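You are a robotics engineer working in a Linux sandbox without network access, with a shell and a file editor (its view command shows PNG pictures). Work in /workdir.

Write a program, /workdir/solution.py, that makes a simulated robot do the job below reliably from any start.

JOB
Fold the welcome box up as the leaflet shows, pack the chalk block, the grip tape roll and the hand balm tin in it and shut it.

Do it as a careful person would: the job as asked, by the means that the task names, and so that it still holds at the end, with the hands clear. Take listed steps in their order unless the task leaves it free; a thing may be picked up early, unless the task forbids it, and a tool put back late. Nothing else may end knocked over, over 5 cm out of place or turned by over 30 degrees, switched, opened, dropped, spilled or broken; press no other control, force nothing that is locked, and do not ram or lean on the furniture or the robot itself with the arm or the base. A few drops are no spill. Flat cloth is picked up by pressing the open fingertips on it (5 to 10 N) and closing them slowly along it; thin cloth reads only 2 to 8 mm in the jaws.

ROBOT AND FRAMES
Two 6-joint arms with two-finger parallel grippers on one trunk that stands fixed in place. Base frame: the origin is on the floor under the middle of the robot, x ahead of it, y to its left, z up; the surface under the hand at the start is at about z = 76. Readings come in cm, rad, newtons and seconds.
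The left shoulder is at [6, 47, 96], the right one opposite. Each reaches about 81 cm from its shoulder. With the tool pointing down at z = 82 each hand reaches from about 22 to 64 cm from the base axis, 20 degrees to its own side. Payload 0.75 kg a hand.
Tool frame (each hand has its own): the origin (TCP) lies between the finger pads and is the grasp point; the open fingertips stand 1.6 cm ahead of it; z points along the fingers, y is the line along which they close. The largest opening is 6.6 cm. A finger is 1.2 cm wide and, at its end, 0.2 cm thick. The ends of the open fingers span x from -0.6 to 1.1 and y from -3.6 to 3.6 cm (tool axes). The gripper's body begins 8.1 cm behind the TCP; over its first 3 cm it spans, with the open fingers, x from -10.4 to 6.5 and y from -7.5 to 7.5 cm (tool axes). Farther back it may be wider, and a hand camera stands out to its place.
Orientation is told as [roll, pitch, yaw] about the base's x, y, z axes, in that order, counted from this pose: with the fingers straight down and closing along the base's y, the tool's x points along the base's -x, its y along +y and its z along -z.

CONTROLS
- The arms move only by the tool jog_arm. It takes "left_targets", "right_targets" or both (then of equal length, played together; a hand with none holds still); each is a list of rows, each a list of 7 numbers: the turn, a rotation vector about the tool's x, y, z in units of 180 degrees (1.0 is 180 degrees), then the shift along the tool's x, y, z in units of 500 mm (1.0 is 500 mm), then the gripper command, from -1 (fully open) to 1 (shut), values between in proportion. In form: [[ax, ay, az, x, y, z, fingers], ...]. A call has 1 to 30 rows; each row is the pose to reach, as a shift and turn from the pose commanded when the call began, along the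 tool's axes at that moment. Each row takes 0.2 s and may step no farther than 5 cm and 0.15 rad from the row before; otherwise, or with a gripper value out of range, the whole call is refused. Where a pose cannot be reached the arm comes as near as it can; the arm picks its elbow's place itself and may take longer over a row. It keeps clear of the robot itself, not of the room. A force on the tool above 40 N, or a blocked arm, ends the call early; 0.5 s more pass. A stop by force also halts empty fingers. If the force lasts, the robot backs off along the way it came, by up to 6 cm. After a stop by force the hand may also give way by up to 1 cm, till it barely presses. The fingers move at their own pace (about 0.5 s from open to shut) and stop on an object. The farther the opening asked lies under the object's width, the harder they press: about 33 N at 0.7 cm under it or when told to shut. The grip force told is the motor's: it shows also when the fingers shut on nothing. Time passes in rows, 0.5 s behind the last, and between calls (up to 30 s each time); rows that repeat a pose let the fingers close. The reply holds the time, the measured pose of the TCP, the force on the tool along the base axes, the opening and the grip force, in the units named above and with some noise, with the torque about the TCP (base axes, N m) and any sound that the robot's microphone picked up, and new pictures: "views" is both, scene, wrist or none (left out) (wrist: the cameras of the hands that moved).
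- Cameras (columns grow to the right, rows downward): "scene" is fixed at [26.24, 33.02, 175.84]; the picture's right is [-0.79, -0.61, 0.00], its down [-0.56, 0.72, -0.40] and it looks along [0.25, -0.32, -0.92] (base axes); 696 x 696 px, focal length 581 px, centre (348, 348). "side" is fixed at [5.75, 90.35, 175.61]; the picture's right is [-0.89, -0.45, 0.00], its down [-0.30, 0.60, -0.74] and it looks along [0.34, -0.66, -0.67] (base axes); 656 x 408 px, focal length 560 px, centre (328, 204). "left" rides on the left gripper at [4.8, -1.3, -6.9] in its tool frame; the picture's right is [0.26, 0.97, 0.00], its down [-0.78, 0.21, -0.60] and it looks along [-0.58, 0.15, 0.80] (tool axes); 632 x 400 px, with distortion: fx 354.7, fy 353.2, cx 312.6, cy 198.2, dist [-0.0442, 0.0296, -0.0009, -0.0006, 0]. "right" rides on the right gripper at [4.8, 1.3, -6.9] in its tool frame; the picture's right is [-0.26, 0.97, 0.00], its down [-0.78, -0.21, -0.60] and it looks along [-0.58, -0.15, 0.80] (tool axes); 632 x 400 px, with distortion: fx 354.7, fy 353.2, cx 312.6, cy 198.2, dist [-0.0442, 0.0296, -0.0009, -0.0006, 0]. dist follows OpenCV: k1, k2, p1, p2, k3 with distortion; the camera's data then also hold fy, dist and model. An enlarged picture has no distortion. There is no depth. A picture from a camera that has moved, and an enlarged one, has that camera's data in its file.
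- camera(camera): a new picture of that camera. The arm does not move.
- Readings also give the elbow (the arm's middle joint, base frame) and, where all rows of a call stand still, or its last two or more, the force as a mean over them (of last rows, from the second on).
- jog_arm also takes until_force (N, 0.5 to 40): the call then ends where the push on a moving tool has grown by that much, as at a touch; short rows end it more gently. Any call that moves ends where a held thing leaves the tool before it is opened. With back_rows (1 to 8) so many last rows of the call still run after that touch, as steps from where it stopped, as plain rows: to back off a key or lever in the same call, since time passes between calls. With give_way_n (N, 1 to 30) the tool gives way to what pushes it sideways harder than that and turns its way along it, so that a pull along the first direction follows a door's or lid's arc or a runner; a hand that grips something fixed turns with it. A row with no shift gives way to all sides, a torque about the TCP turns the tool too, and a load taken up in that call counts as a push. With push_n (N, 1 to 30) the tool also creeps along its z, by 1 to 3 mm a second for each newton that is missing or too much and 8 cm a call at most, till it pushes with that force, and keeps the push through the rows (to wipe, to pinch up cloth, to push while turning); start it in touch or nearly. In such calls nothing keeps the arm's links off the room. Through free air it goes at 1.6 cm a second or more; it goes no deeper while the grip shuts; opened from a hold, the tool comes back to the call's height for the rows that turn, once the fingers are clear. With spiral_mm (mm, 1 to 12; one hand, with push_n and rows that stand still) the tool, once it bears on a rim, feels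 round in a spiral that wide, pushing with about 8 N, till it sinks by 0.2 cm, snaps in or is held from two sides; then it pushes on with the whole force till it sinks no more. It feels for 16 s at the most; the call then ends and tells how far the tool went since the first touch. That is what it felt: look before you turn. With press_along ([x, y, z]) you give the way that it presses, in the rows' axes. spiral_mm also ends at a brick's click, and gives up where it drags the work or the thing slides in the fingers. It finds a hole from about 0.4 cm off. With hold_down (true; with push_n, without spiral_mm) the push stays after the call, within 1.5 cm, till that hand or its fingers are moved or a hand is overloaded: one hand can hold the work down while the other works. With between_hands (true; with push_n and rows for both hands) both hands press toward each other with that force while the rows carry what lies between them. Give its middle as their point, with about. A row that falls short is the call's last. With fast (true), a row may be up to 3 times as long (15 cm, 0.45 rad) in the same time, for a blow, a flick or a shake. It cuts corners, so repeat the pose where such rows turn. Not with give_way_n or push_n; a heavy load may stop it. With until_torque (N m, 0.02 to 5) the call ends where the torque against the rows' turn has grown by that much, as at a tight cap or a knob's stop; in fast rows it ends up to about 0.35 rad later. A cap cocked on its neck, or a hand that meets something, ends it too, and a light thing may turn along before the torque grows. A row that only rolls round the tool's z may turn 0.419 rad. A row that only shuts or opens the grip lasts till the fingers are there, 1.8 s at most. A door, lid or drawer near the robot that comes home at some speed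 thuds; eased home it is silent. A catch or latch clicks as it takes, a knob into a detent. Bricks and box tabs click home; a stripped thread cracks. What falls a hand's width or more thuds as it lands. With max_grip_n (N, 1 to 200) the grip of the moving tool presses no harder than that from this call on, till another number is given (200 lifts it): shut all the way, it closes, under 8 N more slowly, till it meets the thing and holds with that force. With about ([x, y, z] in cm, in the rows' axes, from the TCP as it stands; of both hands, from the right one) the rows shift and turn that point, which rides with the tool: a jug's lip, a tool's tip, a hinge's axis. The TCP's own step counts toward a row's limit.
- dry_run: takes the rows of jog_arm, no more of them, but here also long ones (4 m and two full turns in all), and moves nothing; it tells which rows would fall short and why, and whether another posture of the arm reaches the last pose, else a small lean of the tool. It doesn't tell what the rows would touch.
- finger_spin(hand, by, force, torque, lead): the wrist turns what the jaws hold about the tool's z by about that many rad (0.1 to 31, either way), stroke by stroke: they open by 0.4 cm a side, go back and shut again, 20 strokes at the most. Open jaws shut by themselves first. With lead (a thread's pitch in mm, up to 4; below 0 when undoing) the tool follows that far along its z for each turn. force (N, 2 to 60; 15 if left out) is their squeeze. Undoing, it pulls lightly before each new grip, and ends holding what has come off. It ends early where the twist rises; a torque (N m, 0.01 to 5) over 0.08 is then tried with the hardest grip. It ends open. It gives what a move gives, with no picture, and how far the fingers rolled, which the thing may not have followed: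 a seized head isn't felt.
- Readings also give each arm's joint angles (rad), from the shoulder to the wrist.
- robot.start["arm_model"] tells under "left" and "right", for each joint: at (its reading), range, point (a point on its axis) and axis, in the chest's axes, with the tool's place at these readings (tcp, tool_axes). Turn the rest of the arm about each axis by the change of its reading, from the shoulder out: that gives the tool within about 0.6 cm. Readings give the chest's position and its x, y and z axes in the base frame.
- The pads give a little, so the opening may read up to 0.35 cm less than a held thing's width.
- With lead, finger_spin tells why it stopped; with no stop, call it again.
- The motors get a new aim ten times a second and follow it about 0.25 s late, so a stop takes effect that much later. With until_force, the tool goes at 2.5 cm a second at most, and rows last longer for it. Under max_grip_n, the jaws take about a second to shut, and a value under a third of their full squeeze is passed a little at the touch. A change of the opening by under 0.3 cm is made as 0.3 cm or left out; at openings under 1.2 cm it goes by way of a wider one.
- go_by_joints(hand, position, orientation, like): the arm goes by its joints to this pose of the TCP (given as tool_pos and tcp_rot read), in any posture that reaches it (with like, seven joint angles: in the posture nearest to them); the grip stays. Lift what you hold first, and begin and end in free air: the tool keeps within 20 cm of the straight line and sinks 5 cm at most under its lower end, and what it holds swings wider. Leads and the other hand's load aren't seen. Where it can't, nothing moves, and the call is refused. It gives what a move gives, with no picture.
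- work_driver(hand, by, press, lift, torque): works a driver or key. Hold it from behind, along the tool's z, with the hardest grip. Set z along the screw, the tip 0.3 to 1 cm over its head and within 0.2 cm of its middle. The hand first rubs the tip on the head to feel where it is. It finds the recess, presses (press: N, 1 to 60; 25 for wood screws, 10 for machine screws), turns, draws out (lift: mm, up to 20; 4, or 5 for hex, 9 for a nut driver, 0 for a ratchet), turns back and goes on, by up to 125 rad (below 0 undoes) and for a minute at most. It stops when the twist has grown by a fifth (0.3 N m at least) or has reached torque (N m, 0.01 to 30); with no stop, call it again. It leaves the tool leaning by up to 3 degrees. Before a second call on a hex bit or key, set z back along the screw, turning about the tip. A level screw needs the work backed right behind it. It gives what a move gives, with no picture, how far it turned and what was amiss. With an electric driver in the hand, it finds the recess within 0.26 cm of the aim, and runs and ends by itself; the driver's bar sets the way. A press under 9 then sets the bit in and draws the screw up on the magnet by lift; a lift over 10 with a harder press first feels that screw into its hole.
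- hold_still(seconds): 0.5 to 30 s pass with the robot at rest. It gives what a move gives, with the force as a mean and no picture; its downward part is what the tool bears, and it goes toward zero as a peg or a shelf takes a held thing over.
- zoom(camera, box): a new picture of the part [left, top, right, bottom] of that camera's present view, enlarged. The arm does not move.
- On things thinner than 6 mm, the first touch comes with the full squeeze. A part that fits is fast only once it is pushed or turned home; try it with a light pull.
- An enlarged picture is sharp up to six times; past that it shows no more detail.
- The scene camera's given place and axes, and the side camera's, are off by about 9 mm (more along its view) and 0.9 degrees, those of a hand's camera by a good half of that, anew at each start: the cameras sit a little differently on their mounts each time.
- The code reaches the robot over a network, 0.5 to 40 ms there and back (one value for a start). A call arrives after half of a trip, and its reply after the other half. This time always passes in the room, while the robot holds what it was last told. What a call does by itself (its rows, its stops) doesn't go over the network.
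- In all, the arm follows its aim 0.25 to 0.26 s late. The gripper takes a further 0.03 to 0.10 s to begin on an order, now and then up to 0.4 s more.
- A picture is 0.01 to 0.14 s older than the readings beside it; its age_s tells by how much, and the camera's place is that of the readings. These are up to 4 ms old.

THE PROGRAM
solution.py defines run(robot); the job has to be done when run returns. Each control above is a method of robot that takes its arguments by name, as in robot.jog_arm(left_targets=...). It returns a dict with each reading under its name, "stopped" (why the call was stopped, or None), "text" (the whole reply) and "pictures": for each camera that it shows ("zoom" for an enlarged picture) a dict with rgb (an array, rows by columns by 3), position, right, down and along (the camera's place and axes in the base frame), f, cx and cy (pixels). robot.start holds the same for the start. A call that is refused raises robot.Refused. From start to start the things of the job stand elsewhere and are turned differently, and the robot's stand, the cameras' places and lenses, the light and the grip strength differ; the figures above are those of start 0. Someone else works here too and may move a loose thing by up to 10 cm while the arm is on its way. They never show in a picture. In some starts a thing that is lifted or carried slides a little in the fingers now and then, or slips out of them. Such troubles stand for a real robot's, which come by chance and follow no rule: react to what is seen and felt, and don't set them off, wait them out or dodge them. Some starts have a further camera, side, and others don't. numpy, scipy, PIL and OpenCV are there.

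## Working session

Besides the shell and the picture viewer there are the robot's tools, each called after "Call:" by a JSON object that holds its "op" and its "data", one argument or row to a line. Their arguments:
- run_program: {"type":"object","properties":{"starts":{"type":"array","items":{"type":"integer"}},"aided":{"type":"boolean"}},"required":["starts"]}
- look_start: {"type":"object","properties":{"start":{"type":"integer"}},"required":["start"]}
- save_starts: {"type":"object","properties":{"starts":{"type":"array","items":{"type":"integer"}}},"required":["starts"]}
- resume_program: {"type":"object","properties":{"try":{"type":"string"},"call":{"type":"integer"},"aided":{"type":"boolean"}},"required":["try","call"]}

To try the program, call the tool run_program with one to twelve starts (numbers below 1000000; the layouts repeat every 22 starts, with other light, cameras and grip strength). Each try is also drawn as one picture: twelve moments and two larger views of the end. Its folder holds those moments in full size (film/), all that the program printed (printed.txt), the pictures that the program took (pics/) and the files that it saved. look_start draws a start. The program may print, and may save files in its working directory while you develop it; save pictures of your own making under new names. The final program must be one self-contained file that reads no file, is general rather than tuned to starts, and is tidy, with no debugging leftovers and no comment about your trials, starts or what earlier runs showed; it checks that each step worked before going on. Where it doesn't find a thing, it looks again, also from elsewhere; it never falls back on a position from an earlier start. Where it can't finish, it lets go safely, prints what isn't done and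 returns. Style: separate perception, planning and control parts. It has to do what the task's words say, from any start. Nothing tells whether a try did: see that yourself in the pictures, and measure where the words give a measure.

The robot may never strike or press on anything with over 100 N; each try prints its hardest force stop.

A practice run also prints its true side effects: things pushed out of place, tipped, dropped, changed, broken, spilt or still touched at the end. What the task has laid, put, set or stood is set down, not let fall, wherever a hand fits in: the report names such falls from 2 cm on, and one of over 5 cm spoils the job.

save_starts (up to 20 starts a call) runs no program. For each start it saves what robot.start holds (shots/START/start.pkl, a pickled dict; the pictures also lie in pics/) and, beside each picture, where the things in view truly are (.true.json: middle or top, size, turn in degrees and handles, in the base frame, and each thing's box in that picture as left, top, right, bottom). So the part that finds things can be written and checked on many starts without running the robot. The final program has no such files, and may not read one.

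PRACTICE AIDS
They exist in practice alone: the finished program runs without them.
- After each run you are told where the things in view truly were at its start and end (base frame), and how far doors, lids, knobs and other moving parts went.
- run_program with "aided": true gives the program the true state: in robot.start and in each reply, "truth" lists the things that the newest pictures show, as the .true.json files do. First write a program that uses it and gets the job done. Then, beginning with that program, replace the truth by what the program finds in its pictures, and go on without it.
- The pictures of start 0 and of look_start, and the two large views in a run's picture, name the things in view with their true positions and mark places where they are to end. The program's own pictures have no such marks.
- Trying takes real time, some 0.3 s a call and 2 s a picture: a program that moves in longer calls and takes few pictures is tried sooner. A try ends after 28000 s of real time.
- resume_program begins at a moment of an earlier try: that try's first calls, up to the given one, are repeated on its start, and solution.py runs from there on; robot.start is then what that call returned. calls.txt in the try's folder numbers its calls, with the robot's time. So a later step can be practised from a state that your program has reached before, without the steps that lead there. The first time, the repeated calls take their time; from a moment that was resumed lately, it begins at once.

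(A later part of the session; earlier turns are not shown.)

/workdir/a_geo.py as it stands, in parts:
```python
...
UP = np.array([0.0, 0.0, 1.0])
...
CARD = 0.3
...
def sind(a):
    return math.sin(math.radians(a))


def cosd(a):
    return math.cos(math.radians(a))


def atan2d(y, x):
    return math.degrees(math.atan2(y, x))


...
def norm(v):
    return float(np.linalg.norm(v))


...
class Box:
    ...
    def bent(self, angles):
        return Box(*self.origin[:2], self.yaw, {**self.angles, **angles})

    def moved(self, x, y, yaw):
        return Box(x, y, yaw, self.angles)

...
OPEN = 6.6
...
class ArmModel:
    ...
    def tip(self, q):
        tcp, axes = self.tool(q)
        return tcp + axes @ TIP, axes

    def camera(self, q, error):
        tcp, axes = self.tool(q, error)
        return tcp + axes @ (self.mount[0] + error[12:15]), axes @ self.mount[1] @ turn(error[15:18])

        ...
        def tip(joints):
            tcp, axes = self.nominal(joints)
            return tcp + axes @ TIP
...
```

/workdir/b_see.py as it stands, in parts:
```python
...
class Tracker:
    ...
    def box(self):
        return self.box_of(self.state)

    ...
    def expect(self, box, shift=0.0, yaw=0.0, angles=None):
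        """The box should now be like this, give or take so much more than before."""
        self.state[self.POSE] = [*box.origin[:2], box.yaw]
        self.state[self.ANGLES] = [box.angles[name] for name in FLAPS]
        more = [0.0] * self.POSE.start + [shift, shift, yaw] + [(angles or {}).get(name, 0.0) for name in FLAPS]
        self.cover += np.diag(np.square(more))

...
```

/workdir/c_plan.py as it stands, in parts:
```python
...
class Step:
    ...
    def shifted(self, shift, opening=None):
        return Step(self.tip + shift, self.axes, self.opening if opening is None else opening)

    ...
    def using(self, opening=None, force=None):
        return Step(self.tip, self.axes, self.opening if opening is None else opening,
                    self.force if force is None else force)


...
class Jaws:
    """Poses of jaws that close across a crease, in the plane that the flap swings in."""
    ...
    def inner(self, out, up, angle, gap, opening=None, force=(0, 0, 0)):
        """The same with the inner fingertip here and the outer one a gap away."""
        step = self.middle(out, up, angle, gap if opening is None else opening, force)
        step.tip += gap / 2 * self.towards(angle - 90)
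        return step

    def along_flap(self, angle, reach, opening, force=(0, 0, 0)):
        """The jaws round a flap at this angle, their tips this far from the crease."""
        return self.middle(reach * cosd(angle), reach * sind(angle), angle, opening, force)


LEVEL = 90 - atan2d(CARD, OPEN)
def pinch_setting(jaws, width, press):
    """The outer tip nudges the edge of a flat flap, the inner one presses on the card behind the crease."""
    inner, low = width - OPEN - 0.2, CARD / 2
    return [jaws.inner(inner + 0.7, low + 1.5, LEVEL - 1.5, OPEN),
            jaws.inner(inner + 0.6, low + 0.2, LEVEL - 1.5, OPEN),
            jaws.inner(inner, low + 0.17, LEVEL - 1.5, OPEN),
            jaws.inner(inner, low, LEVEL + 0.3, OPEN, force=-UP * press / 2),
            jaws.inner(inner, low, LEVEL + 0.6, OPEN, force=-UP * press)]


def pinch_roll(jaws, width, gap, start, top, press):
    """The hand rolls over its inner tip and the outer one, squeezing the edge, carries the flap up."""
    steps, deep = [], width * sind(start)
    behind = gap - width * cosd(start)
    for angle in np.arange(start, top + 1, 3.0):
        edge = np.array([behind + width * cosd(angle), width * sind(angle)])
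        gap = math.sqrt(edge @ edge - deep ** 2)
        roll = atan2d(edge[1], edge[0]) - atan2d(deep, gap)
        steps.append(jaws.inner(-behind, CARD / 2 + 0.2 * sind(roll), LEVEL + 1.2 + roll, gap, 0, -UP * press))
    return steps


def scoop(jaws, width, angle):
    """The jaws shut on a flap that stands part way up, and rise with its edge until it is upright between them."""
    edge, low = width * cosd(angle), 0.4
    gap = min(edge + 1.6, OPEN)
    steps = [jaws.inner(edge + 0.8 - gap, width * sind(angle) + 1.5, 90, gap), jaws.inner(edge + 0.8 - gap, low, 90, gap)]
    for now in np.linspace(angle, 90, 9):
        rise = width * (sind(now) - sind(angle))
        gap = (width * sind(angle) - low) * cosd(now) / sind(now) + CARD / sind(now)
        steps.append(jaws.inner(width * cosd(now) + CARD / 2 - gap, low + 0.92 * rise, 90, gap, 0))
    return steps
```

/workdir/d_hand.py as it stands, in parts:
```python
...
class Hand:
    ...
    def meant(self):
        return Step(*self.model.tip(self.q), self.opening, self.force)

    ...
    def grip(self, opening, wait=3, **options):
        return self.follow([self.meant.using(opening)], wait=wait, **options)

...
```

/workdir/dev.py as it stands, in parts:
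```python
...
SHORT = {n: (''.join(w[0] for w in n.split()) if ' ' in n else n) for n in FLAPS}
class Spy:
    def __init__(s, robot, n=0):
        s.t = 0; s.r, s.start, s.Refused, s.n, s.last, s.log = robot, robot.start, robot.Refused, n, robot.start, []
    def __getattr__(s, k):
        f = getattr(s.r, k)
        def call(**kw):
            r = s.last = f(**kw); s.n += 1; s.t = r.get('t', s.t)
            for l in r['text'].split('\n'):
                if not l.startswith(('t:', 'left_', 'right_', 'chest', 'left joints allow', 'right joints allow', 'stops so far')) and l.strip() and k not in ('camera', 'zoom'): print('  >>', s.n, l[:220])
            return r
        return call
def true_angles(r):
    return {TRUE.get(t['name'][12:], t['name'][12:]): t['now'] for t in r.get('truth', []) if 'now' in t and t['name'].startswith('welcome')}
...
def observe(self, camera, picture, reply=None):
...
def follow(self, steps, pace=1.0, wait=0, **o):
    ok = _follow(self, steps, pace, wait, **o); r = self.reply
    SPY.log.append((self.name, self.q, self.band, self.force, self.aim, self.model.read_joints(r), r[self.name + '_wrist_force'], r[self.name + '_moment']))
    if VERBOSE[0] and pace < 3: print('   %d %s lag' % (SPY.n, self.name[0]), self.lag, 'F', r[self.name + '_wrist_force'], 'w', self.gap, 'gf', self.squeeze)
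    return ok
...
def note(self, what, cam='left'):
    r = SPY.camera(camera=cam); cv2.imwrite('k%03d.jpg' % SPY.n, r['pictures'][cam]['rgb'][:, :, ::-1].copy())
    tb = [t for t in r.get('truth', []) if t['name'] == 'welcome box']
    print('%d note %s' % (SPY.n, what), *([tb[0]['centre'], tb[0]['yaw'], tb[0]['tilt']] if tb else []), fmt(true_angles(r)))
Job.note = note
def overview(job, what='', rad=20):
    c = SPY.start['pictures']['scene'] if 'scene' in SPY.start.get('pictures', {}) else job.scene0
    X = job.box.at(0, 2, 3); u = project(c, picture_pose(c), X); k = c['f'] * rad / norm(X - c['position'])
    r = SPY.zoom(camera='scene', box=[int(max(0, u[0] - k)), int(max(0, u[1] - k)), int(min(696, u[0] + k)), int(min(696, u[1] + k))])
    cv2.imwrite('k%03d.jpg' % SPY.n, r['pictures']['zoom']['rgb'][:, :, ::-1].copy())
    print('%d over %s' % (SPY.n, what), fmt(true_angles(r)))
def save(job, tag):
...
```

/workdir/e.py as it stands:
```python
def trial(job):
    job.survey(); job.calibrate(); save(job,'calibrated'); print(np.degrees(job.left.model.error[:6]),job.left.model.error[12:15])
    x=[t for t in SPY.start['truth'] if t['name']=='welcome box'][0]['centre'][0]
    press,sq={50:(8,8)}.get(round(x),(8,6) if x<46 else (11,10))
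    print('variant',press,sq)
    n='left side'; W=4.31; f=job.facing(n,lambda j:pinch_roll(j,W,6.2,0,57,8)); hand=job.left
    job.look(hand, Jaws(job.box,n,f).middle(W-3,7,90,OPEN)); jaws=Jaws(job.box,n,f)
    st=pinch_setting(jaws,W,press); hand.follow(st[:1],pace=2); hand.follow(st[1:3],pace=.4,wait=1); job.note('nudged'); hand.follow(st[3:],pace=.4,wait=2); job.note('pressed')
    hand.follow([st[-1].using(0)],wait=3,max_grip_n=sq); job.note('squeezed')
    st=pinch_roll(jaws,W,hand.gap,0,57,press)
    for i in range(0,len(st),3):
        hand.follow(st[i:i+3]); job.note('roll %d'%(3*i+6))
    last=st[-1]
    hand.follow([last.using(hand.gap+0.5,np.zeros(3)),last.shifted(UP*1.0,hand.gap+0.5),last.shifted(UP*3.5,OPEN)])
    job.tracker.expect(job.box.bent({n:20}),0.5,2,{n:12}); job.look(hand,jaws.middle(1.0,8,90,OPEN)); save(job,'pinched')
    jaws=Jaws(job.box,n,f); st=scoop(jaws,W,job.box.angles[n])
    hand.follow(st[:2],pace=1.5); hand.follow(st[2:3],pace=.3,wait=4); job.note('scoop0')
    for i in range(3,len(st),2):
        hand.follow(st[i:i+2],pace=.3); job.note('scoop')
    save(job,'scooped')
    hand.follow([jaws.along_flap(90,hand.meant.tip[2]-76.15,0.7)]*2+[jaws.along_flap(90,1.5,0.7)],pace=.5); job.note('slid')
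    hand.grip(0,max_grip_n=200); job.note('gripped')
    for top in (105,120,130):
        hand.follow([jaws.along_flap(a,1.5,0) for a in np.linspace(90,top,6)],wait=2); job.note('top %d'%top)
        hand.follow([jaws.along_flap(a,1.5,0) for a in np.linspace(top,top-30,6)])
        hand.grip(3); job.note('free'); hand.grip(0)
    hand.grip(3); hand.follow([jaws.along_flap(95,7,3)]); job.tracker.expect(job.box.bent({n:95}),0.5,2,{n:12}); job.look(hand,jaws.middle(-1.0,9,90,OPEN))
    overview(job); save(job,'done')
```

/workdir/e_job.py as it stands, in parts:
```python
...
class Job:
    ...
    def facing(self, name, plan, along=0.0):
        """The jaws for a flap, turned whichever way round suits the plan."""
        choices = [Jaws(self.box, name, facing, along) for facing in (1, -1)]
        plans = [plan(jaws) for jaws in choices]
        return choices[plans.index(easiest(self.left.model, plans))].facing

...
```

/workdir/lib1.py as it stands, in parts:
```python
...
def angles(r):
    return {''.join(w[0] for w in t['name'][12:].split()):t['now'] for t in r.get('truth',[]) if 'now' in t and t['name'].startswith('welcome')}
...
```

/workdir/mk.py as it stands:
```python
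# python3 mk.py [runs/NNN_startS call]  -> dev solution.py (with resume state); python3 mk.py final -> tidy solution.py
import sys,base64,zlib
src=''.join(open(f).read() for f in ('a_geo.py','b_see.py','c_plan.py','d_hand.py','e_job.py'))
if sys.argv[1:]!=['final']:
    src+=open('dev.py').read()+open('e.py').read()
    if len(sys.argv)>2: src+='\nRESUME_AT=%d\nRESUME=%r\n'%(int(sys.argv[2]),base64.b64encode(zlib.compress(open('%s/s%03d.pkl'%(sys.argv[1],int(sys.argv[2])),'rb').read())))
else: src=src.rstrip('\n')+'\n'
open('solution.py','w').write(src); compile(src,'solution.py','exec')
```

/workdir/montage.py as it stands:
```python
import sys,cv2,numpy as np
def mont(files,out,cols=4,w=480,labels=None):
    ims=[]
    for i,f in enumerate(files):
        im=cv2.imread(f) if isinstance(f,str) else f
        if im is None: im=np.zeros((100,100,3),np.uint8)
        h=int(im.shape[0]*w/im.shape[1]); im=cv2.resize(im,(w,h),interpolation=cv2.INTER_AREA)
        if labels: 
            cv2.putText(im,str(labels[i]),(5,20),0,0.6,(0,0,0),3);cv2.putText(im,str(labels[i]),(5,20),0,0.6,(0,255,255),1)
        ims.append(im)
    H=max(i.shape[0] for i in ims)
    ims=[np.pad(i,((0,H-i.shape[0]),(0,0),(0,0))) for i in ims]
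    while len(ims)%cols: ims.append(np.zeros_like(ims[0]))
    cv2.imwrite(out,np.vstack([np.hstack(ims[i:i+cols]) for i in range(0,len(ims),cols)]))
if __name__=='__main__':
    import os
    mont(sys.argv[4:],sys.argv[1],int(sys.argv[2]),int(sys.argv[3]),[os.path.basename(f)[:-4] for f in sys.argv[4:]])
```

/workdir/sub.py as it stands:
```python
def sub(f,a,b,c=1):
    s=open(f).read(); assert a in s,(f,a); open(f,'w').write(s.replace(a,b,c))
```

```bash
cd /workdir; for s in 2 0; do sed -n '/variant/,/roll 42/p' runs/024_start$s/printed.txt | cut -c1-130; done; python3 montage.py v/m.jpg 3 500 runs/024_start15/k0{22,24,26,28,30,32}.jpg
```

```text
variant 8 8
19 t43 see left ok [87 87] [51.1 22.9  0.3]  | true [50.2, 23.1] 0.0  
   20 l lag [-0.09  0.26 -0.05] F [2.9, -0.6, 3.9] w 6.59 gf 0.1
   21 l lag [-0.28  0.02  0.02] F [-12.0, 7.6, 5.3] w 6.59 gf 0.0
22 note nudged [50.2, 23.1, 76.1] 0.0 0 
   23 l lag [-0.11  0.01  0.07] F [-14.9, 7.9, 19.5] w 6.51 gf 0.1
24 note pressed [50.2, 23.1, 76.1] 1.0 0 
   25 l lag [-0.07 -0.01  0.06] F [-10.8, 5.5, 19.6] w 6.47 gf 9.5
26 note squeezed [50.3, 23.1, 76.1] 1.0 0 
   27 l lag [ 0.16 -0.03  0.02] F [-10.1, 5.7, 17.6] w 6.36 gf 9.5
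28 note roll 6 [50.3, 23.1, 76.1] 1.0 0 ls=6
   29 l lag [ 0.17 -0.04 -0.  ] F [-11.9, 6.4, 16.4] w 6.28 gf 7.3
30 note roll 15 [50.3, 23.1, 76.1] 1.0 0 ls=15
   31 l lag [ 0.19 -0.02  0.01] F [-12.3, 5.8, 17.5] w 6.2 gf 9.0
32 note roll 24 [50.3, 23.1, 76.1] 1.0 0 ls=24
   33 l lag [ 0.37  0.02 -0.21] F [-5.1, 4.0, 11.4] w 4.91 gf 0.6
34 note roll 33 [50.0, 23.1, 76.1] 0.0 0 ls=9
   35 l lag [ 0.21  0.15 -0.62] F [-9.9, 5.9, 6.9] w 3.08 gf 0.1
36 note roll 42 [49.2, 23.2, 76.1] 0.0 0 ls=9
variant 8 6
19 t44 see left ok [139 139] [ 44.3  12.  -53.8]  | true [43.4, 12.1] -54.0  
   20 l lag [-0.02 -0.07  0.07] F [0.7, -1.7, 4.7] w 6.59 gf 0.1
   21 l lag [0.11 0.01 0.07] F [-8.5, 7.6, 2.5] w 6.59 gf 0.0
22 note nudged [43.6, 12.0, 76.2] -54.0 0 
   23 l lag [0.13 0.02 0.  ] F [-7.8, 8.9, 15.9] w 6.59 gf 0.1
24 note pressed [43.6, 11.9, 76.1] -54.0 0 
   25 l lag [ 0.15 -0.01  0.02] F [-5.5, 6.0, 18.9] w 6.55 gf 7.1
26 note squeezed [43.6, 11.9, 76.1] -54.0 0 
   27 l lag [ 0.27 -0.18 -0.01] F [-6.0, 6.7, 12.2] w 6.52 gf 5.8
28 note roll 6 [43.6, 11.9, 76.1] -54.0 0 ls=6
   29 l lag [ 0.34 -0.34 -0.1 ] F [-4.1, 3.5, 12.3] w 5.26 gf 1.1
30 note roll 15 [43.3, 12.2, 76.1] -54.0 0 
   31 l lag [ 0.19 -0.29 -0.44] F [-2.9, 3.9, 10.2] w 2.81 gf 1.0
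32 note roll 24 [42.5, 13.1, 76.1] -54.0 0 
   33 l lag [-0.21  0.06 -1.09] F [-8.2, 7.7, 4.3] w 0.0 gf 9.8
34 note roll 33 [41.8, 13.8, 76.1] -55.0 0 
   35 l lag [-0.27  0.11 -1.26] F [-11.7, 9.8, 3.3] w 0.0 gf 9.6
36 note roll 42 [41.8, 13.8, 76.2] -55.0 0 
```

View /workdir/v/m.jpg

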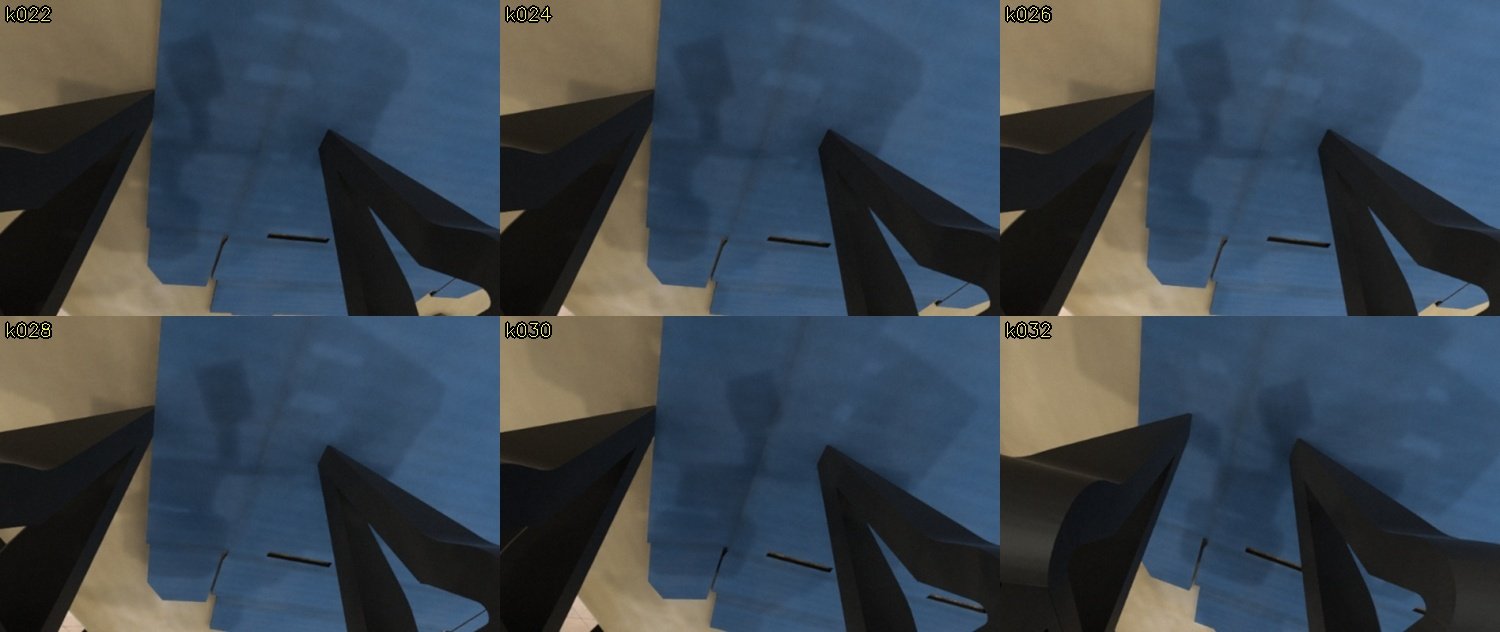

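```bash
cd /workdir; python3 - <<'E'
from sub import sub
sub('dev.py',"class Spy:","""import builtins
LOG = open('log.txt', 'w')
def print(*a, **k): builtins.print(*a, file=LOG, flush=True, **k)
class Spy:""")
sub('c_plan.py',"""        steps.append(jaws.inner(-behind, CARD / 2 + 0.2 * sind(roll), LEVEL + 1.2 + roll, gap, 0, -UP * press))""",
"""        shove = 0.3 + 0.5 * (angle - start) / (top - start)
        steps.append(jaws.inner(-behind - shove, CARD / 2 + 0.2 * sind(roll), LEVEL + 0.3 + roll, gap, 0,
                                -press * (UP + 0.4 * jaws.out)))""")
sub('c_plan.py',"""            jaws.inner(inner, low, LEVEL + 0.3, OPEN, force=-UP * press / 2),
            jaws.inner(inner, low, LEVEL + 0.6, OPEN, force=-UP * press)]""","""            jaws.inner(inner, low, LEVEL - 0.5, OPEN, force=-press / 2 * UP),
            jaws.inner(inner, low, LEVEL, OPEN, force=-press * (UP + 0.4 * jaws.out))]""")
sub('c_plan.py',"inner, low = width - OPEN - 0.2, CARD / 2","inner, low = width - OPEN - 0.3, CARD / 2")
sub('e.py',"(8,6) if x<46 else (11,10)","(8,8) if x<46 else (8,10)")
sub('e.py',"jaws=Jaws(job.box,n,f); st=scoop","assert job.box.angles[n]>8\n    jaws=Jaws(job.box,n,f); st=scoop")
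E
python3 mk.py
```

```text
(no output)
```

Call:
{"op": "run_program", "data": {
  "starts": [0,15],
  "aided": true
}}

```text
start 0: the program ran to its end; ended at 117 s after 81 calls; force stops 0; side effects: none; picture: runs/025_start0/film.png
truly, at the start (base frame, cm): welcome box middle [43.4, 12.1, 76.1], turned -54.0 degrees; chalk block middle [54.4, -19.2, 78.3], turned 165.0 degrees; welcome box inside top [43.6, 12.2, 76.3], turned -54.0 degrees; grip tape roll middle [45.9, -16.3, 78.1], turned 161.0 degrees; hand balm tin middle [37.3, -13.4, 78.1], turned 161.0 degrees; welcome box left front ear middle [29.4, 15.1, 76.1], turned to -0.0 degrees (shut 90.0, open 0.0); welcome box inner wall middle [31.9, 3.6, 76.1], turned to 0.0 degrees (shut 90.0, open 0.0); welcome box wall top middle [33.9, 5.1, 76.1], turned to 0.0 degrees (shut 90.0, open 0.0); goods board middle [45.9, -16.3, 76.4], turned 161.0 degrees; welcome box front wall middle [35.9, 6.6, 76.1], turned to -0.0 degrees (shut 90.0, open 0.0); welcome box right front ear middle [42.1, -2.3, 76.1], turned to -0.0 degrees (shut 90.0, open 0.0); welcome box left side middle [37.0, 20.8, 76.1], turned to 0.0 degrees (shut 90.0, open 0.0); table box left latch middle [58.7, -32.7, 87.9], turned to 148.0 degrees (shut 0.0, open 150.0); welcome box right side middle [49.8, 3.4, 76.1], turned to -0.0 degrees (shut 90.0, open 0.0); welcome box left back ear middle [44.5, 26.3, 76.1], turned to 0.0 degrees (shut 90.0, open 0.0); welcome box back wall middle [51.0, 17.6, 76.1], turned to -0.0 degrees (shut 90.0, open 0.0)
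truly, at the end (base frame, cm): welcome box middle [44.7, 10.2, 76.1], turned -54.0 degrees; chalk block middle [54.4, -19.2, 78.3], turned 165.0 degrees; welcome box inside top [44.8, 10.3, 76.3], turned -54.0 degrees; grip tape roll middle [45.9, -16.3, 78.1], turned 161.0 degrees; hand balm tin middle [37.3, -13.4, 78.1], turned 161.0 degrees; welcome box left side middle [39.1, 17.8, 78.2], turned to 68.7 degrees (shut 90.0, open 0.0); welcome box left back ear middle [46.6, 23.3, 78.1], turned to 0.0 degrees (shut 90.0, open 0.0); welcome box left front ear middle [31.4, 12.2, 78.2], turned to 0.0 degrees (shut 90.0, open 0.0); welcome box back wall middle [52.2, 15.7, 76.2], turned to 0.0 degrees (shut 90.0, open 0.0); welcome box front wall middle [37.2, 4.7, 76.2], turned to 0.1 degrees (shut 90.0, open 0.0); welcome box wall top middle [35.2, 3.2, 76.2], turned to -0.0 degrees (shut 90.0, open 0.0); welcome box inner wall middle [33.2, 1.8, 76.2], turned to -0.0 degrees (shut 90.0, open 0.0); welcome box left lid wing middle [53.8, 29.0, 76.2], turned to 0.1 degrees (shut 90.0, open 0.0); welcome box right side middle [51.1, 1.5, 76.2], turned to 1.0 degrees (shut 90.0, open 0.0); welcome box lid middle [59.3, 20.9, 76.2], turned to -0.0 degrees (shut 90.0, open 0.0); welcome box right back ear middle [58.5, 7.0, 76.2], turned to 0.1 degrees (shut 90.0, open 0.0)
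truly, parts that move: welcome box left front ear turns from 90 (shut) to 0 (open) degrees: -0 at the start, -0 to -0 on the way, 0 at the end; welcome box inner wall turns from 90 (shut) to 0 (open) degrees: 0 at the start, 0 to 0 on the way, -0 at the end; welcome box wall top turns from 90 (shut) to 0 (open) degrees: 0 at the start, 0 to 0 on the way, -0 at the end; welcome box front wall turns from 90 (shut) to 0 (open) degrees: -0 at the start, -0 to 0.1 on the way, 0.1 at the end; welcome box right front ear turns from 90 (shut) to 0 (open) degrees: -0 at the start, -0 to -0 on the way, -0 at the end; welcome box left side turns from 90 (shut) to 0 (open) degrees: 0 at the start, 0 to 129.3 on the way, 68.7 at the end; table box left latch turns from 0 (shut) to 150 (open) degrees: 148 at the start, 148 to 148 on the way, 148 at the end; welcome box right side turns from 90 (shut) to 0 (open) degrees: -0 at the start, -0 to 1.1 on the way, 1 at the end

start 15: the program ran to its end; ended at 115 s after 81 calls; force stops 0; side effects: none; picture: runs/025_start15/film.png
truly, at the start (base frame, cm): welcome box middle [48.0, 20.6, 76.1], turned -19.0 degrees; chalk block middle [42.1, -17.2, 78.3], turned 49.0 degrees; welcome box inside top [48.0, 20.8, 76.3], turned -19.0 degrees; grip tape roll middle [48.5, -10.9, 78.1], turned 45.0 degrees; hand balm tin middle [54.9, -4.6, 78.1], turned 45.0 degrees; welcome box left front ear middle [34.6, 15.3, 76.1], turned to -0.0 degrees (shut 90.0, open 0.0); welcome box left side middle [37.8, 24.3, 76.1], turned to 0.0 degrees (shut 90.0, open 0.0); goods board middle [48.5, -10.9, 76.4], turned 45.0 degrees; welcome box wall top middle [44.0, 9.5, 76.1], turned to 0.0 degrees (shut 90.0,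 open 0.0); welcome box front wall middle [44.9, 11.9, 76.1], turned to -0.0 degrees (shut 90.0, open 0.0); welcome box inner wall middle [43.2, 7.2, 76.1], turned to 0.0 degrees (shut 90.0, open 0.0); welcome box left back ear middle [40.9, 33.0, 76.1], turned to 0.0 degrees (shut 90.0, open 0.0); welcome box right front ear middle [55.0, 8.1, 76.1], turned to -0.0 degrees (shut 90.0, open 0.0); welcome box back wall middle [51.1, 29.4, 76.1], turned to -0.0 degrees (shut 90.0, open 0.0); welcome box right side middle [58.2, 17.0, 76.1], turned to 0.0 degrees (shut 90.0, open 0.0); table box left latch middle [63.7, -27.7, 87.9], turned to 148.0 degrees (shut 0.0, open 150.0)
truly, at the end (base frame, cm): welcome box middle [49.6, 20.4, 76.1], turned -18.0 degrees; chalk block middle [42.1, -17.2, 78.3], turned 49.0 degrees; welcome box inside top [49.7, 20.5, 76.3], turned -18.0 degrees; grip tape roll middle [48.5, -10.9, 78.1], turned 45.0 degrees; hand balm tin middle [54.9, -4.6, 78.1], turned 45.0 degrees; welcome box left side middle [39.4, 23.8, 76.7], turned to 14.7 degrees (shut 90.0, open 0.0); welcome box left front ear middle [36.4, 14.7, 76.7], turned to 0.0 degrees (shut 90.0, open 0.0); welcome box left back ear middle [42.3, 32.5, 76.7], turned to 0.0 degrees (shut 90.0, open 0.0); welcome box front wall middle [46.7, 11.5, 76.2], turned to 0.2 degrees (shut 90.0, open 0.0); welcome box back wall middle [52.5, 29.2, 76.2], turned to 0.0 degrees (shut 90.0, open 0.0); welcome box wall top middle [45.9, 9.2, 76.2], turned to 0.0 degrees (shut 90.0, open 0.0); welcome box inner wall middle [45.1, 6.8, 76.2], turned to 0.0 degrees (shut 90.0, open 0.0); welcome box left lid wing middle [46.1, 40.9, 76.2], turned to 0.0 degrees (shut 90.0, open 0.0); welcome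 box right side middle [59.9, 17.0, 76.2], turned to 0.3 degrees (shut 90.0, open 0.0); welcome box lid middle [55.3, 37.6, 76.2], turned to -0.0 degrees (shut 90.0, open 0.0); welcome box right front ear middle [56.9, 7.9, 76.2], turned to 0.1 degrees (shut 90.0, open 0.0)
truly, parts that move: welcome box left front ear turns from 90 (shut) to 0 (open) degrees: -0 at the start, -0 to -0 on the way, 0 at the end; welcome box left side turns from 90 (shut) to 0 (open) degrees: 0 at the start, 0 to 39.5 on the way, 14.7 at the end; welcome box wall top turns from 90 (shut) to 0 (open) degrees: 0 at the start, 0 to 0 on the way, 0 at the end; welcome box front wall turns from 90 (shut) to 0 (open) degrees: -0 at the start, -0 to 0.3 on the way, 0.2 at the end; welcome box inner wall turns from 90 (shut) to 0 (open) degrees: 0 at the start, 0 to 0 on the way, 0 at the end; welcome box left back ear turns from 90 (shut) to 0 (open) degrees: 0 at the start, 0 to 0 on the way, 0 at the end; welcome box right front ear turns from 90 (shut) to 0 (open) degrees: -0 at the start, -0 to 0.1 on the way, 0.1 at the end; welcome box back wall turns from 90 (shut) to 0 (open) degrees: -0 at the start, -0 to -0 on the way, 0 at the end
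```

```bash
cd /workdir; for s in 0 15; do sed -n '/variant/,$p' runs/025_start$s/log.txt | cut -c1-130 | sed 's/, /,/g; s/  */ /g' | paste -sd' ' | sed 's/ \([0-9]* l lag\)/\n\1/g'; done
```

```text
variant 8 8 19 t44 see left ok [139 139] [ 44.3 12. -53.8] | true [43.4,12.1] -54.0  
20 l lag [-0. 0.01 -0.01] F [0.9,-2.0,4.7] w 6.59 gf 0.1 
21 l lag [0.02 0. 0.07] F [-7.9,7.1,3.5] w 6.59 gf 0.0 22 note nudged [43.6,11.9,76.2] -53.0 0  
23 l lag [ 0.05 -0.01 0.06] F [-11.4,11.4,19.1] w 6.59 gf 0.2 24 note pressed [43.6,11.9,76.2] -53.0 0  
25 l lag [ 0.05 -0. 0.05] F [-11.1,11.9,20.9] w 6.52 gf 7.0 26 note squeezed [43.6,11.9,76.1] -54.0 0  
27 l lag [ 0.22 -0.2 -0.01] F [-10.7,11.3,14.4] w 6.44 gf 4.7 28 note roll 6 [43.8,11.7,76.1] -54.0 0 ls=5 
29 l lag [ 0.24 -0.26 -0.04] F [-10.9,11.9,15.1] w 6.41 gf 8.6 30 note roll 15 [43.9,11.6,76.1] -54.0 0 ls=14 
31 l lag [ 0.26 -0.25 -0.05] F [-12.2,10.9,15.3] w 6.3 gf 5.3 32 note roll 24 [44.0,11.5,76.1] -54.0 0 ls=23 
33 l lag [ 0.27 -0.25 -0.04] F [-12.4,12.2,15.4] w 6.19 gf 6.1 34 note roll 33 [44.0,11.4,76.1] -54.0 0 ls=32 
35 l lag [ 0.23 -0.22 -0.07] F [-13.2,13.5,16.0] w 6.01 gf 6.5 36 note roll 42 [44.0,11.4,76.1] -54.0 0 ls=41 
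37 l lag [ 0.24 -0.21 -0.05] F [-14.6,15.8,17.4] w 5.8 gf 5.4 38 note roll 51 [44.0,11.4,76.1] -54.0 0 ls=51 
39 l lag [ 0.23 -0.2 -0.05] F [-15.2,15.5,18.5] w 5.62 gf 5.5 40 note roll 60 [44.1,11.3,76.1] -54.0 0 ls=57 
41 l lag [ 0.05 -0.09 -0.12] F [0.9,-0.6,-7.0] w 6.59 gf 0.0 43 t70 see left ok [133 133] [ 45. 11.1 -53.8] ls=26 | true [44.2,11.2] -54.0 ls=26 == SAVED 43 pinched 
44 l lag [-0.12 0.02 -0.01] F [1.2,0.0,5.3] w 5.4 gf 0.0 
45 l lag [0.02 0.07 0.01] F [10.3,-8.1,-5.0] w 3.35 gf 1.5 46 note scoop0 [44.0,11.3,76.2] -54.0 0 ls=26 
47 l lag [ 0.12 -0.06 0.04] F [-0.7,0.7,-7.3] w 1.87 gf 5.4 48 note scoop [44.1,11.2,76.2] -54.0 0 ls=42 
49 l lag [ 0.04 -0.14 -0.05] F [-6.2,4.8,-2.4] w 1.4 gf 5.8 50 note scoop [44.3,10.9,76.2] -54.0 1 ls=49 
51 l lag [ 0.12 -0.04 0.03] F [-8.7,9.4,1.7] w 1.4 gf 5.6 52 note scoop [44.8,10.3,76.6] -54.0 2 ls=48 
53 l lag [ 0.13 -0.1 0.04] F [-9.7,8.9,3.0] w 1.37 gf 4.9 54 note scoop [45.4,9.5,76.6] -54.0 3 ls=47 == SAVED 54 scooped 
55 l lag [ 0.02 -0.03 0.29] F [-0.5,2.0,10.1] w 1.4 gf 5.4 56 note slid [45.3,9.5,76.1] -54.0 0 ls=49 
57 l lag [ 0.06 -0.09 0.44] F [-1.5,2.6,14.8] w 1.22 gf 30.8 58 note gripped [45.3,9.5,76.1] -54.0 0 ls=52 
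59 l lag [ 0.68 -0.87 1.36] F [-6.2,4.5,13.2] w 0.61 gf 27.1 60 note top 105 [45.3,9.5,76.1] -54.0 0 ls=82 
61 l lag [ 0.47 -0.61 1.15] F [10.7,-9.6,2.4] w 0.22 gf 32.6 
62 l lag [ 0.51 -0.58 1.16] F [0.5,-0.1,0.3] w 2.99 gf 0.4 63 note free [45.1,9.9,76.3] -53.0 1 ls=44 
64 l lag [ 0.73 -0.87 1.41] F [1.5,-2.9,2.0] w 0.25 gf 32.8 
65 l lag [ 0.66 -0.73 1.53] F [-5.4,6.4,15.1] w 0.18 gf 32.6 66 note top 120 [44.3,10.9,76.2] -54.0 0 ls=117 
67 l lag [ 0.42 -0.31 1.63] F [3.2,-3.2,12.5] w 0.18 gf 32.9 
68 l lag [ 0.32 -0.26 1.65] F [2.3,-1.9,0.3] w 2.99 gf 0.3 69 note free [44.7,10.4,76.1] -53.0 0 ls=63 
70 l lag [ 0.41 -0.36 1.74] F [3.5,-3.2,3.4] w 0.47 gf 33.5 
71 l lag [ 0.54 -0.54 1.62] F [-9.6,8.3,17.7] w 0.18 gf 32.8 72 note top 130 [43.7,11.6,76.2] -54.0 0 ls=129 
73 l lag [ 0.34 -0.31 1.81] F [5.3,-4.0,13.5] w 0.32 gf 32.9 
74 l lag [ 0.23 -0.14 1.92] F [2.3,-1.6,0.9] w 3.02 gf 0.3 75 note free [44.4,10.8,76.1] -53.0 0 ls=74 
76 l lag [ 0.39 -0.32 2.05] F [0.8,-1.4,3.6] w 0.36 gf 32.4 
77 l lag [ 0.28 -0.24 1.95] F [3.0,-2.9,0.9] w 3.06 gf 0.0 
78 l lag [-0.06 0.05 -0.14] F [10.4,-9.5,-3.8] w 3.06 gf 0.1 80 t117 see left ok [70 76] [ 45.4 10.2 -54.1] ls=95? | true [44.7,10.2] -54.0 ls=69 81 over ls=69 == SAVED 81 done
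variant 8 10 19 t43 see left ok [88 88] [ 48.5 21. -19. ] | true [48.0,20.6] -19.0  
20 l lag [ 0.1 -0.07 0.01] F [2.6,-0.5,5.9] w 6.6 gf 0.1 
21 l lag [-0.03 -0.01 0.08] F [-13.7,7.9,7.9] w 6.6 gf 0.1 22 note nudged [48.2,20.6,76.2] -19.0 0  
23 l lag [ 0.01 -0.02 0.08] F [-16.4,8.2,21.1] w 6.6 gf 0.4 24 note pressed [48.3,20.6,76.2] -19.0 0  
25 l lag [ 0.2 -0.07 0.09] F [-12.6,6.2,21.0] w 6.35 gf 8.1 26 note squeezed [48.5,20.5,76.1] -19.0 0  
27 l lag [ 0.26 -0.09 0.02] F [-13.3,6.9,14.8] w 6.23 gf 8.1 28 note roll 6 [48.6,20.5,76.1] -19.0 0 ls=5 
29 l lag [ 0.28 -0.12 -0.02] F [-15.4,8.0,15.6] w 6.17 gf 9.7 30 note roll 15 [48.7,20.5,76.1] -19.0 0 ls=14 
31 l lag [ 0.29 -0.13 -0.02] F [-14.5,7.2,14.5] w 6.11 gf 10.3 32 note roll 24 [48.7,20.5,76.1] -19.0 0 ls=23 
33 l lag [ 0.23 -0.1 -0.02] F [-17.3,8.1,17.5] w 5.95 gf 8.4 34 note roll 33 [48.8,20.4,76.1] -19.0 0 ls=33 
35 l lag [ 0.19 -0.11 -0.07] F [-10.8,5.7,14.1] w 5.36 gf 6.2 36 note roll 42 [49.1,20.3,76.1] -19.0 0 ls=39 
37 l lag [ 0.42 -0.12 -0.67] F [-12.2,5.8,8.2] w 3.22 gf 0.0 38 note roll 51 [49.1,20.3,76.2] -19.0 0 ls=16 
39 l lag [ 0.33 0.14 -1.23] F [-18.0,10.2,4.5] w 0.74 gf 0.0 40 note roll 60 [49.0,20.4,76.1] -19.0 0 ls=16 
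41 l lag [ 0.19 0.02 -0.12] F [4.9,-2.4,-6.8] w 6.6 gf 0.1 43 t69 see left ok [85 85] [ 49.4 20.6 -18.9] ls=15 | true [49.0,20.4] -19.0 ls=16 == SAVED 43 pinched 
44 l lag [-0.15 -0.02 0.16] F [2.8,-2.0,5.3] w 5.8 gf 0.0 
45 l lag [ 0.08 -0.12 0.19] F [3.3,-1.7,-3.5] w 2.98 gf 4.0 46 note scoop0 [49.2,20.4,76.1] -19.0 0 ls=18 
47 l lag [-0.03 -0.1 -0.09] F [1.3,-0.5,-8.3] w 0.0 gf 18.7 48 note scoop [49.8,20.3,76.1] -18.0 0 ls=17 
49 l lag [ 0.01 0.03 -0.14] F [-1.8,0.4,-8.4] w 0.0 gf 18.7 50 note scoop [49.8,20.3,76.1] -18.0 0 ls=17 
51 l lag [0.04 0.03 0.13] F [-10.7,8.0,1.0] w 0.0 gf 18.2 52 note scoop [49.8,20.3,76.1] -18.0 0 ls=17 
53 l lag [0.05 0.03 0.04] F [-11.7,7.2,1.2] w 0.0 gf 19.0 54 note scoop [49.8,20.3,76.1] -18.0 0 ls=17 == SAVED 54 scooped 
55 l lag [ 0.05 0.13 -0. ] F [1.9,-2.1,5.1] w 0.59 gf 0.1 56 note slid [49.8,20.3,76.1] -18.0 0 ls=17 
57 l lag [-0.12 0.18 -0.23] F [3.8,-2.3,3.5] w 0.0 gf 21.1 58 note gripped [49.8,20.3,76.1] -18.0 0 ls=17 
59 l lag [0.01 0.04 0. ] F [-13.2,7.8,2.0] w 0.0 gf 20.5 60 note top 105 [49.8,20.3,76.1] -18.0 0 ls=17 
61 l lag [-0. -0.03 -0.07] F [10.3,-8.0,-6.8] w 0.0 gf 20.5 
62 l lag [ 0.02 0.02 -0.04] F [-3.8,3.9,0.4] w 3.01 gf 0.1 63 note free [49.6,20.4,76.1] -18.0 0 ls=15 
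64 l lag [-0. -0.01 -0.05] F [0.2,-0.3,0.1] w 0.0 gf 20.9 
65 l lag [ 0.05 0.07 -0. ] F [-16.3,9.7,2.2] w 0.0 gf 20.4 66 note top 120 [49.6,20.4,76.1] -18.0 0 ls=15 
67 l lag [-0.01 0.02 -0.07] F [12.0,-7.9,-5.1] w 0.0 gf 21.0 
68 l lag [-0.04 -0.02 -0.08] F [0.1,-1.0,0.3] w 3.01 gf 0.0 69 note free [49.6,20.4,76.1] -18.0 0 ls=15 
70 l lag [-0.01 0.05 -0.06] F [-4.7,4.1,-0.8] w 0.0 gf 20.4 
71 l lag [ 0.19 -0.07 -0.04] F [-21.1,11.6,3.0] w 0.0 gf 21.1 72 note top 130 [49.6,20.4,76.1] -18.0 0 ls=15 
73 l lag [0.01 0.07 0.14] F [13.3,-8.0,-6.2] w 0.0 gf 20.6 
74 l lag [-0.05 0.04 0.15] F [-0.2,0.3,-0.1] w 3.01 gf 0.2 75 note free [49.6,20.4,76.1] -18.0 0 ls=15 
76 l lag [-0.02 0.08 0.17] F [-8.4,5.5,-0.4] w 0.0 gf 20.6 
77 l lag [-0.03 0.04 0.17] F [0.1,0.2,-0.3] w 3.01 gf 0.0 
78 l lag [ 0.02 0.06 -0.04] F [11.7,-7.2,-5.0] w 3.01 gf 0.1 80 t115 see left ok [44 54] [ 50.1 20.6 -17.9] ls=95? | true [49.6,20.4] -18.0 ls=15 81 over ls=15 == SAVED 81 done
```

```bash
cd /workdir
python3 - <<'E'
from sub import sub
sub('c_plan.py',"low + 0.92 * rise","low + rise")
sub('dev.py',"""def overview(""","""def tb(job, unsure=None):
    r = SPY.camera(camera='left'); t = [t for t in r['truth'] if t['name'] == 'welcome box']
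    a = true_angles(r); job.tracker.expect(job.box.bent(a), 0.7, 2, dict.fromkeys(a, 1.0))
    job.tracker.observe('left', r['pictures']['left'], job.left.reply)
def overview(""")
E
cat > lg.sh <<'E'
#!/bin/bash
# compact log view: lg.sh run [from-pattern]
sed -n "/${2:-.}/,\$p" runs/$1/log.txt | cut -c1-${3:-200} | sed 's/, /,/g; s/  */ /g; s/\[ /[/g' | paste -sd' ' | sed 's/ \([0-9]* [lr] lag\)/\n\1/g; s/ \([0-9]* t[0-9]* see\)/\n\1/g'
E
chmod +x lg.sh
cat > e.py <<'E'
def trial(job):
    n='left side'; W=4.31; f=job.facing(n,lambda j:pinch_roll(j,W,6.2,0,57,8)); hand=job.left
    jaws=Jaws(job.box,n,f); st=scoop(jaws,W,job.box.angles[n])
    hand.follow(st[:2],pace=1.5); hand.follow(st[2:3],pace=.3,wait=3,max_grip_n=20); job.note('scoop0')
    for i in range(3,len(st),4):
        hand.follow(st[i:i+4],pace=.3); job.note('scoop')
    r=hand.meant.tip[2]-76.15; print('r',r)
    hand.grip(0,max_grip_n=200); job.note('gripped')
    def free(a):
        hand.follow([jaws.along_flap(x,r,0) for x in np.linspace(a,60,6)]); hand.grip(2.5); job.note('free'); hand.grip(0); hand.follow([jaws.along_flap(x,r,0) for x in np.linspace(60,90,4)])
    free(90); job.note('90'); SPY.hold_still(seconds=30); job.note('held'); free(90); free(90)
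    hand.follow([jaws.along_flap(a,r,0) for a in np.linspace(90,135,8)],wait=2); job.note('top'); save(job,'top')
    def press(a,inner,z=0.4):
        B=np.array([r*cosd(a)+.15*sind(a),r*sind(a)-.15*cosd(a)]); A=np.array([-inner,z]); e=B-A
        return jaws.inner(A[0],A[1],90+atan2d(e[1],e[0]),norm(e))
    for top in (150,165,175):
        if top>150:
            g=job.box.angles[n]; print('from',g); jaws=Jaws(job.box,n,f)
            hand.follow([jaws.inner(-4.8,6,90,OPEN),jaws.inner(-4.8,.5,95,OPEN),jaws.inner(-4.8,.15,100,OPEN,force=-8*UP)],pace=1)
            hand.follow([press(a,4.8,.15).using(force=-8*UP) for a in np.linspace(90,top,10)],pace=.5,wait=2)
        else:
            hand.follow([press(135,3.5),press(135,4.2),press(135,5)],pace=.4); job.note('trans')
            hand.follow([press(a,5) for a in np.linspace(135,top,6)],pace=.4,wait=2)
        job.note('pressed')
        hand.follow([press(a,5) for a in np.linspace(top,100,6)]+[jaws.inner(-5,.8,100,OPEN),jaws.inner(-5,6,90,OPEN)],pace=1); tb(job)
    save(job,'done'); overview(job)
E
python3 mk.py runs/025_start0 43
```

```text
(no output)
```

Call:
{"op": "resume_program", "data": {
  "try": "runs/025_start0",
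  "call": 43,
  "aided": true
}}

```text
start 0: the program crashed; ended at 134 s after 27 calls; force stops 0; side effects: welcome left side is still touched; picture: runs/026_start0/film.png
truly, at the start (base frame, cm): welcome box middle [43.4, 12.1, 76.1], turned -54.0 degrees; chalk block middle [54.4, -19.2, 78.3], turned 165.0 degrees; welcome box inside top [43.6, 12.2, 76.3], turned -54.0 degrees; grip tape roll middle [45.9, -16.3, 78.1], turned 161.0 degrees; hand balm tin middle [37.3, -13.4, 78.1], turned 161.0 degrees; welcome box left front ear middle [29.4, 15.1, 76.1], turned to -0.0 degrees (shut 90.0, open 0.0); welcome box inner wall middle [31.9, 3.6, 76.1], turned to 0.0 degrees (shut 90.0, open 0.0); welcome box wall top middle [33.9, 5.1, 76.1], turned to 0.0 degrees (shut 90.0, open 0.0); goods board middle [45.9, -16.3, 76.4], turned 161.0 degrees; welcome box front wall middle [35.9, 6.6, 76.1], turned to -0.0 degrees (shut 90.0, open 0.0); welcome box right front ear middle [42.1, -2.3, 76.1], turned to -0.0 degrees (shut 90.0, open 0.0); welcome box left side middle [37.0, 20.8, 76.1], turned to 0.0 degrees (shut 90.0, open 0.0); table box left latch middle [58.7, -32.7, 87.9], turned to 148.0 degrees (shut 0.0, open 150.0); welcome box right side middle [49.8, 3.4, 76.1], turned to -0.0 degrees (shut 90.0, open 0.0); welcome box left back ear middle [44.5, 26.3, 76.1], turned to 0.0 degrees (shut 90.0, open 0.0); welcome box back wall middle [51.0, 17.6, 76.1], turned to -0.0 degrees (shut 90.0, open 0.0)
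truly, at the end (base frame, cm): welcome box middle [44.0, 10.7, 76.2], turned -54.0 degrees; chalk block middle [54.4, -19.2, 78.3], turned 165.0 degrees; welcome box inside top [44.1, 10.8, 76.3], turned -54.0 degrees; grip tape roll middle [45.9, -16.3, 78.1], turned 161.0 degrees; hand balm tin middle [37.3, -13.4, 78.1], turned 161.0 degrees; welcome box left side middle [38.9, 17.8, 78.3], turned to 88.5 degrees (shut 90.0, open 0.0); welcome box left back ear middle [46.4, 23.2, 78.3], turned to 0.0 degrees (shut 90.0, open 0.0); welcome box left front ear middle [31.2, 12.2, 78.3], turned to 0.0 degrees (shut 90.0, open 0.0); welcome box back wall middle [51.5, 16.2, 76.1], turned to 0.0 degrees (shut 90.0, open 0.0); welcome box front wall middle [36.5, 5.2, 76.2], turned to 0.4 degrees (shut 90.0, open 0.0); welcome box wall top middle [34.4, 3.8, 76.2], turned to -0.0 degrees (shut 90.0, open 0.0); welcome box inner wall middle [32.5, 2.3, 76.2], turned to -0.0 degrees (shut 90.0, open 0.0); welcome box left lid wing middle [53.1, 29.5, 76.2], turned to 0.1 degrees (shut 90.0, open 0.0); welcome box lid middle [58.7, 21.4, 76.2], turned to -0.0 degrees (shut 90.0, open 0.0); welcome box right side middle [50.4, 2.0, 76.2], turned to 0.7 degrees (shut 90.0, open 0.0); welcome box right back ear middle [57.8, 7.4, 76.2], turned to 1.1 degrees (shut 90.0, open 0.0)
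truly, parts that move: welcome box left front ear turns from 90 (shut) to 0 (open) degrees: -0 at the start, -0 to -0 on the way, 0 at the end; welcome box inner wall turns from 90 (shut) to 0 (open) degrees: 0 at the start, 0 to 0 on the way, -0 at the end; welcome box wall top turns from 90 (shut) to 0 (open) degrees: 0 at the start, 0 to 0 on the way, -0 at the end; welcome box front wall turns from 90 (shut) to 0 (open) degrees: -0 at the start, -0 to 0.6 on the way, 0.4 at the end; welcome box right front ear turns from 90 (shut) to 0 (open) degrees: -0 at the start, -0 to -0 on the way, -0 at the end; welcome box left side turns from 90 (shut) to 0 (open) degrees: 0 at the start, 0 to 89 on the way, 88.5 at the end; table box left latch turns from 0 (shut) to 150 (open) degrees: 148 at the start, 148 to 148 on the way, 148 at the end; welcome box right side turns from 90 (shut) to 0 (open) degrees: -0 at the start, -0 to 0.7 on the way, 0.7 at the end
Traceback (most recent call last):
  File "solution.py", line 985, in run
    try: trial(job)
         ~~~~~^^^^^
  File "solution.py", line 998, in trial
    hand.follow([jaws.along_flap(a,r,0) for a in np.linspace(90,135,8)],wait=2); job.note('top'); save(job,'top')
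    ~~~~~~~~~~~^^^^^^^^^^^^^^^^^^^^^^^^^^^^^^^^^^^^^^^^^^^^^^^^^^^^^^^^^^^^^^^^
  File "solution.py", line 941, in follow
    ok = _follow(self, steps, pace, wait, **o); r = self.reply
  File "solution.py", line 777, in follow
    rows = self.rows(steps, pace)
  File "solution.py", line 762, in rows
    raise Trouble('the %s arm cannot reach' % self.name)
<run_path>.Trouble: the left arm cannot reach
```

```bash
cd /workdir; ./lg.sh 026_start0
```

```text
44 l lag [-0.11 0.01 0.05] F [1.6,-0.8,5.4] w 5.4 gf 0.0 
45 l lag [0.27 -0.15 0.64] F [5.0,-5.2,3.2] w 2.2 gf 13.0 46 note scoop0 [44.3,11.0,76.1] -54.0 0 ls=38 
47 l lag [0.21 -0.33 0.5 ] F [4.4,-3.9,-4.0] w 0.36 gf 20.7 48 note scoop [43.6,11.9,76.1] -54.0 0 ls=81 
49 l lag [0.1 -0.1 0.08] F [-9.9,8.0,2.5] w 0.22 gf 19.4 50 note scoop [44.3,11.0,76.3] -54.0 1 ls=88 r 2.8362790671955764 
51 l lag [0.11 -0.12 0.08] F [-9.2,7.5,2.3] w 0.18 gf 32.8 52 note gripped [44.3,11.0,76.3] -54.0 1 ls=88 
53 l lag [-0.01 -0.02 -0.02] F [9.6,-6.3,-7.7] w 0.18 gf 32.6 
54 l lag [-0.01 0.01 -0.03] F [-0.3,0.3,0.9] w 2.48 gf 0.2 55 note free [44.0,11.3,76.2] -54.0 0 ls=48 
56 l lag [0.01 -0.02 0.02] F [1.7,0.0,1.2] w 0.18 gf 33.0 
57 l lag [0.16 -0.07 0.17] F [-8.2,7.5,2.1] w 0.18 gf 33.4 58 note 90 [44.2,11.0,76.2] -54.0 0 ls=88 60 note held [44.2,10.9,76.1] -54.0 0 ls=89 
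61 l lag [-0.04 -0.09 0.08] F [7.9,-6.9,-7.0] w 0.18 gf 32.7 
62 l lag [-0.01 -0.03 0.08] F [-0.6,0.3,0.4] w 2.48 gf 0.0 63 note free [43.9,11.0,76.1] -54.0 0 ls=52 
64 l lag [0.02 -0.07 0.12] F [-0.7,-0.9,0.1] w 0.18 gf 33.0 
65 l lag [0.14 -0.08 0.18] F [-9.0,7.4,2.0] w 0.18 gf 33.0 
66 l lag [0.01 -0.12 0.14] F [7.9,-5.3,-6.6] w 0.18 gf 32.6 
67 l lag [0.05 -0.02 0.16] F [0.2,1.3,0.3] w 2.48 gf 0.0 68 note free [43.9,10.9,76.2] -54.0 0 ls=52 
69 l lag [0.07 -0.05 0.19] F [1.7,0.4,0.3] w 0.18 gf 32.7 
70 l lag [0.2 -0.15 0.27] F [-8.1,7.4,3.5] w 0.18 gf 32.9
```

```bash
cd /workdir; python3 - <<'E'
from sub import sub
sub('e.py',"    free(90); job.note('90'); SPY.hold_still(seconds=30); job.note('held'); free(90); free(90)\n","""    hand.follow([hand.meant.shifted(np.array([-3,3,0]))],pace=.5); job.tracker.expect(job.box.moved(*(job.box.origin[:2]+[-3,3]),job.box.yaw)); jaws=Jaws(job.box,n,f); job.note('dragged')\n""")
E
python3 mk.py runs/025_start0 43
```

```text
(no output)
```

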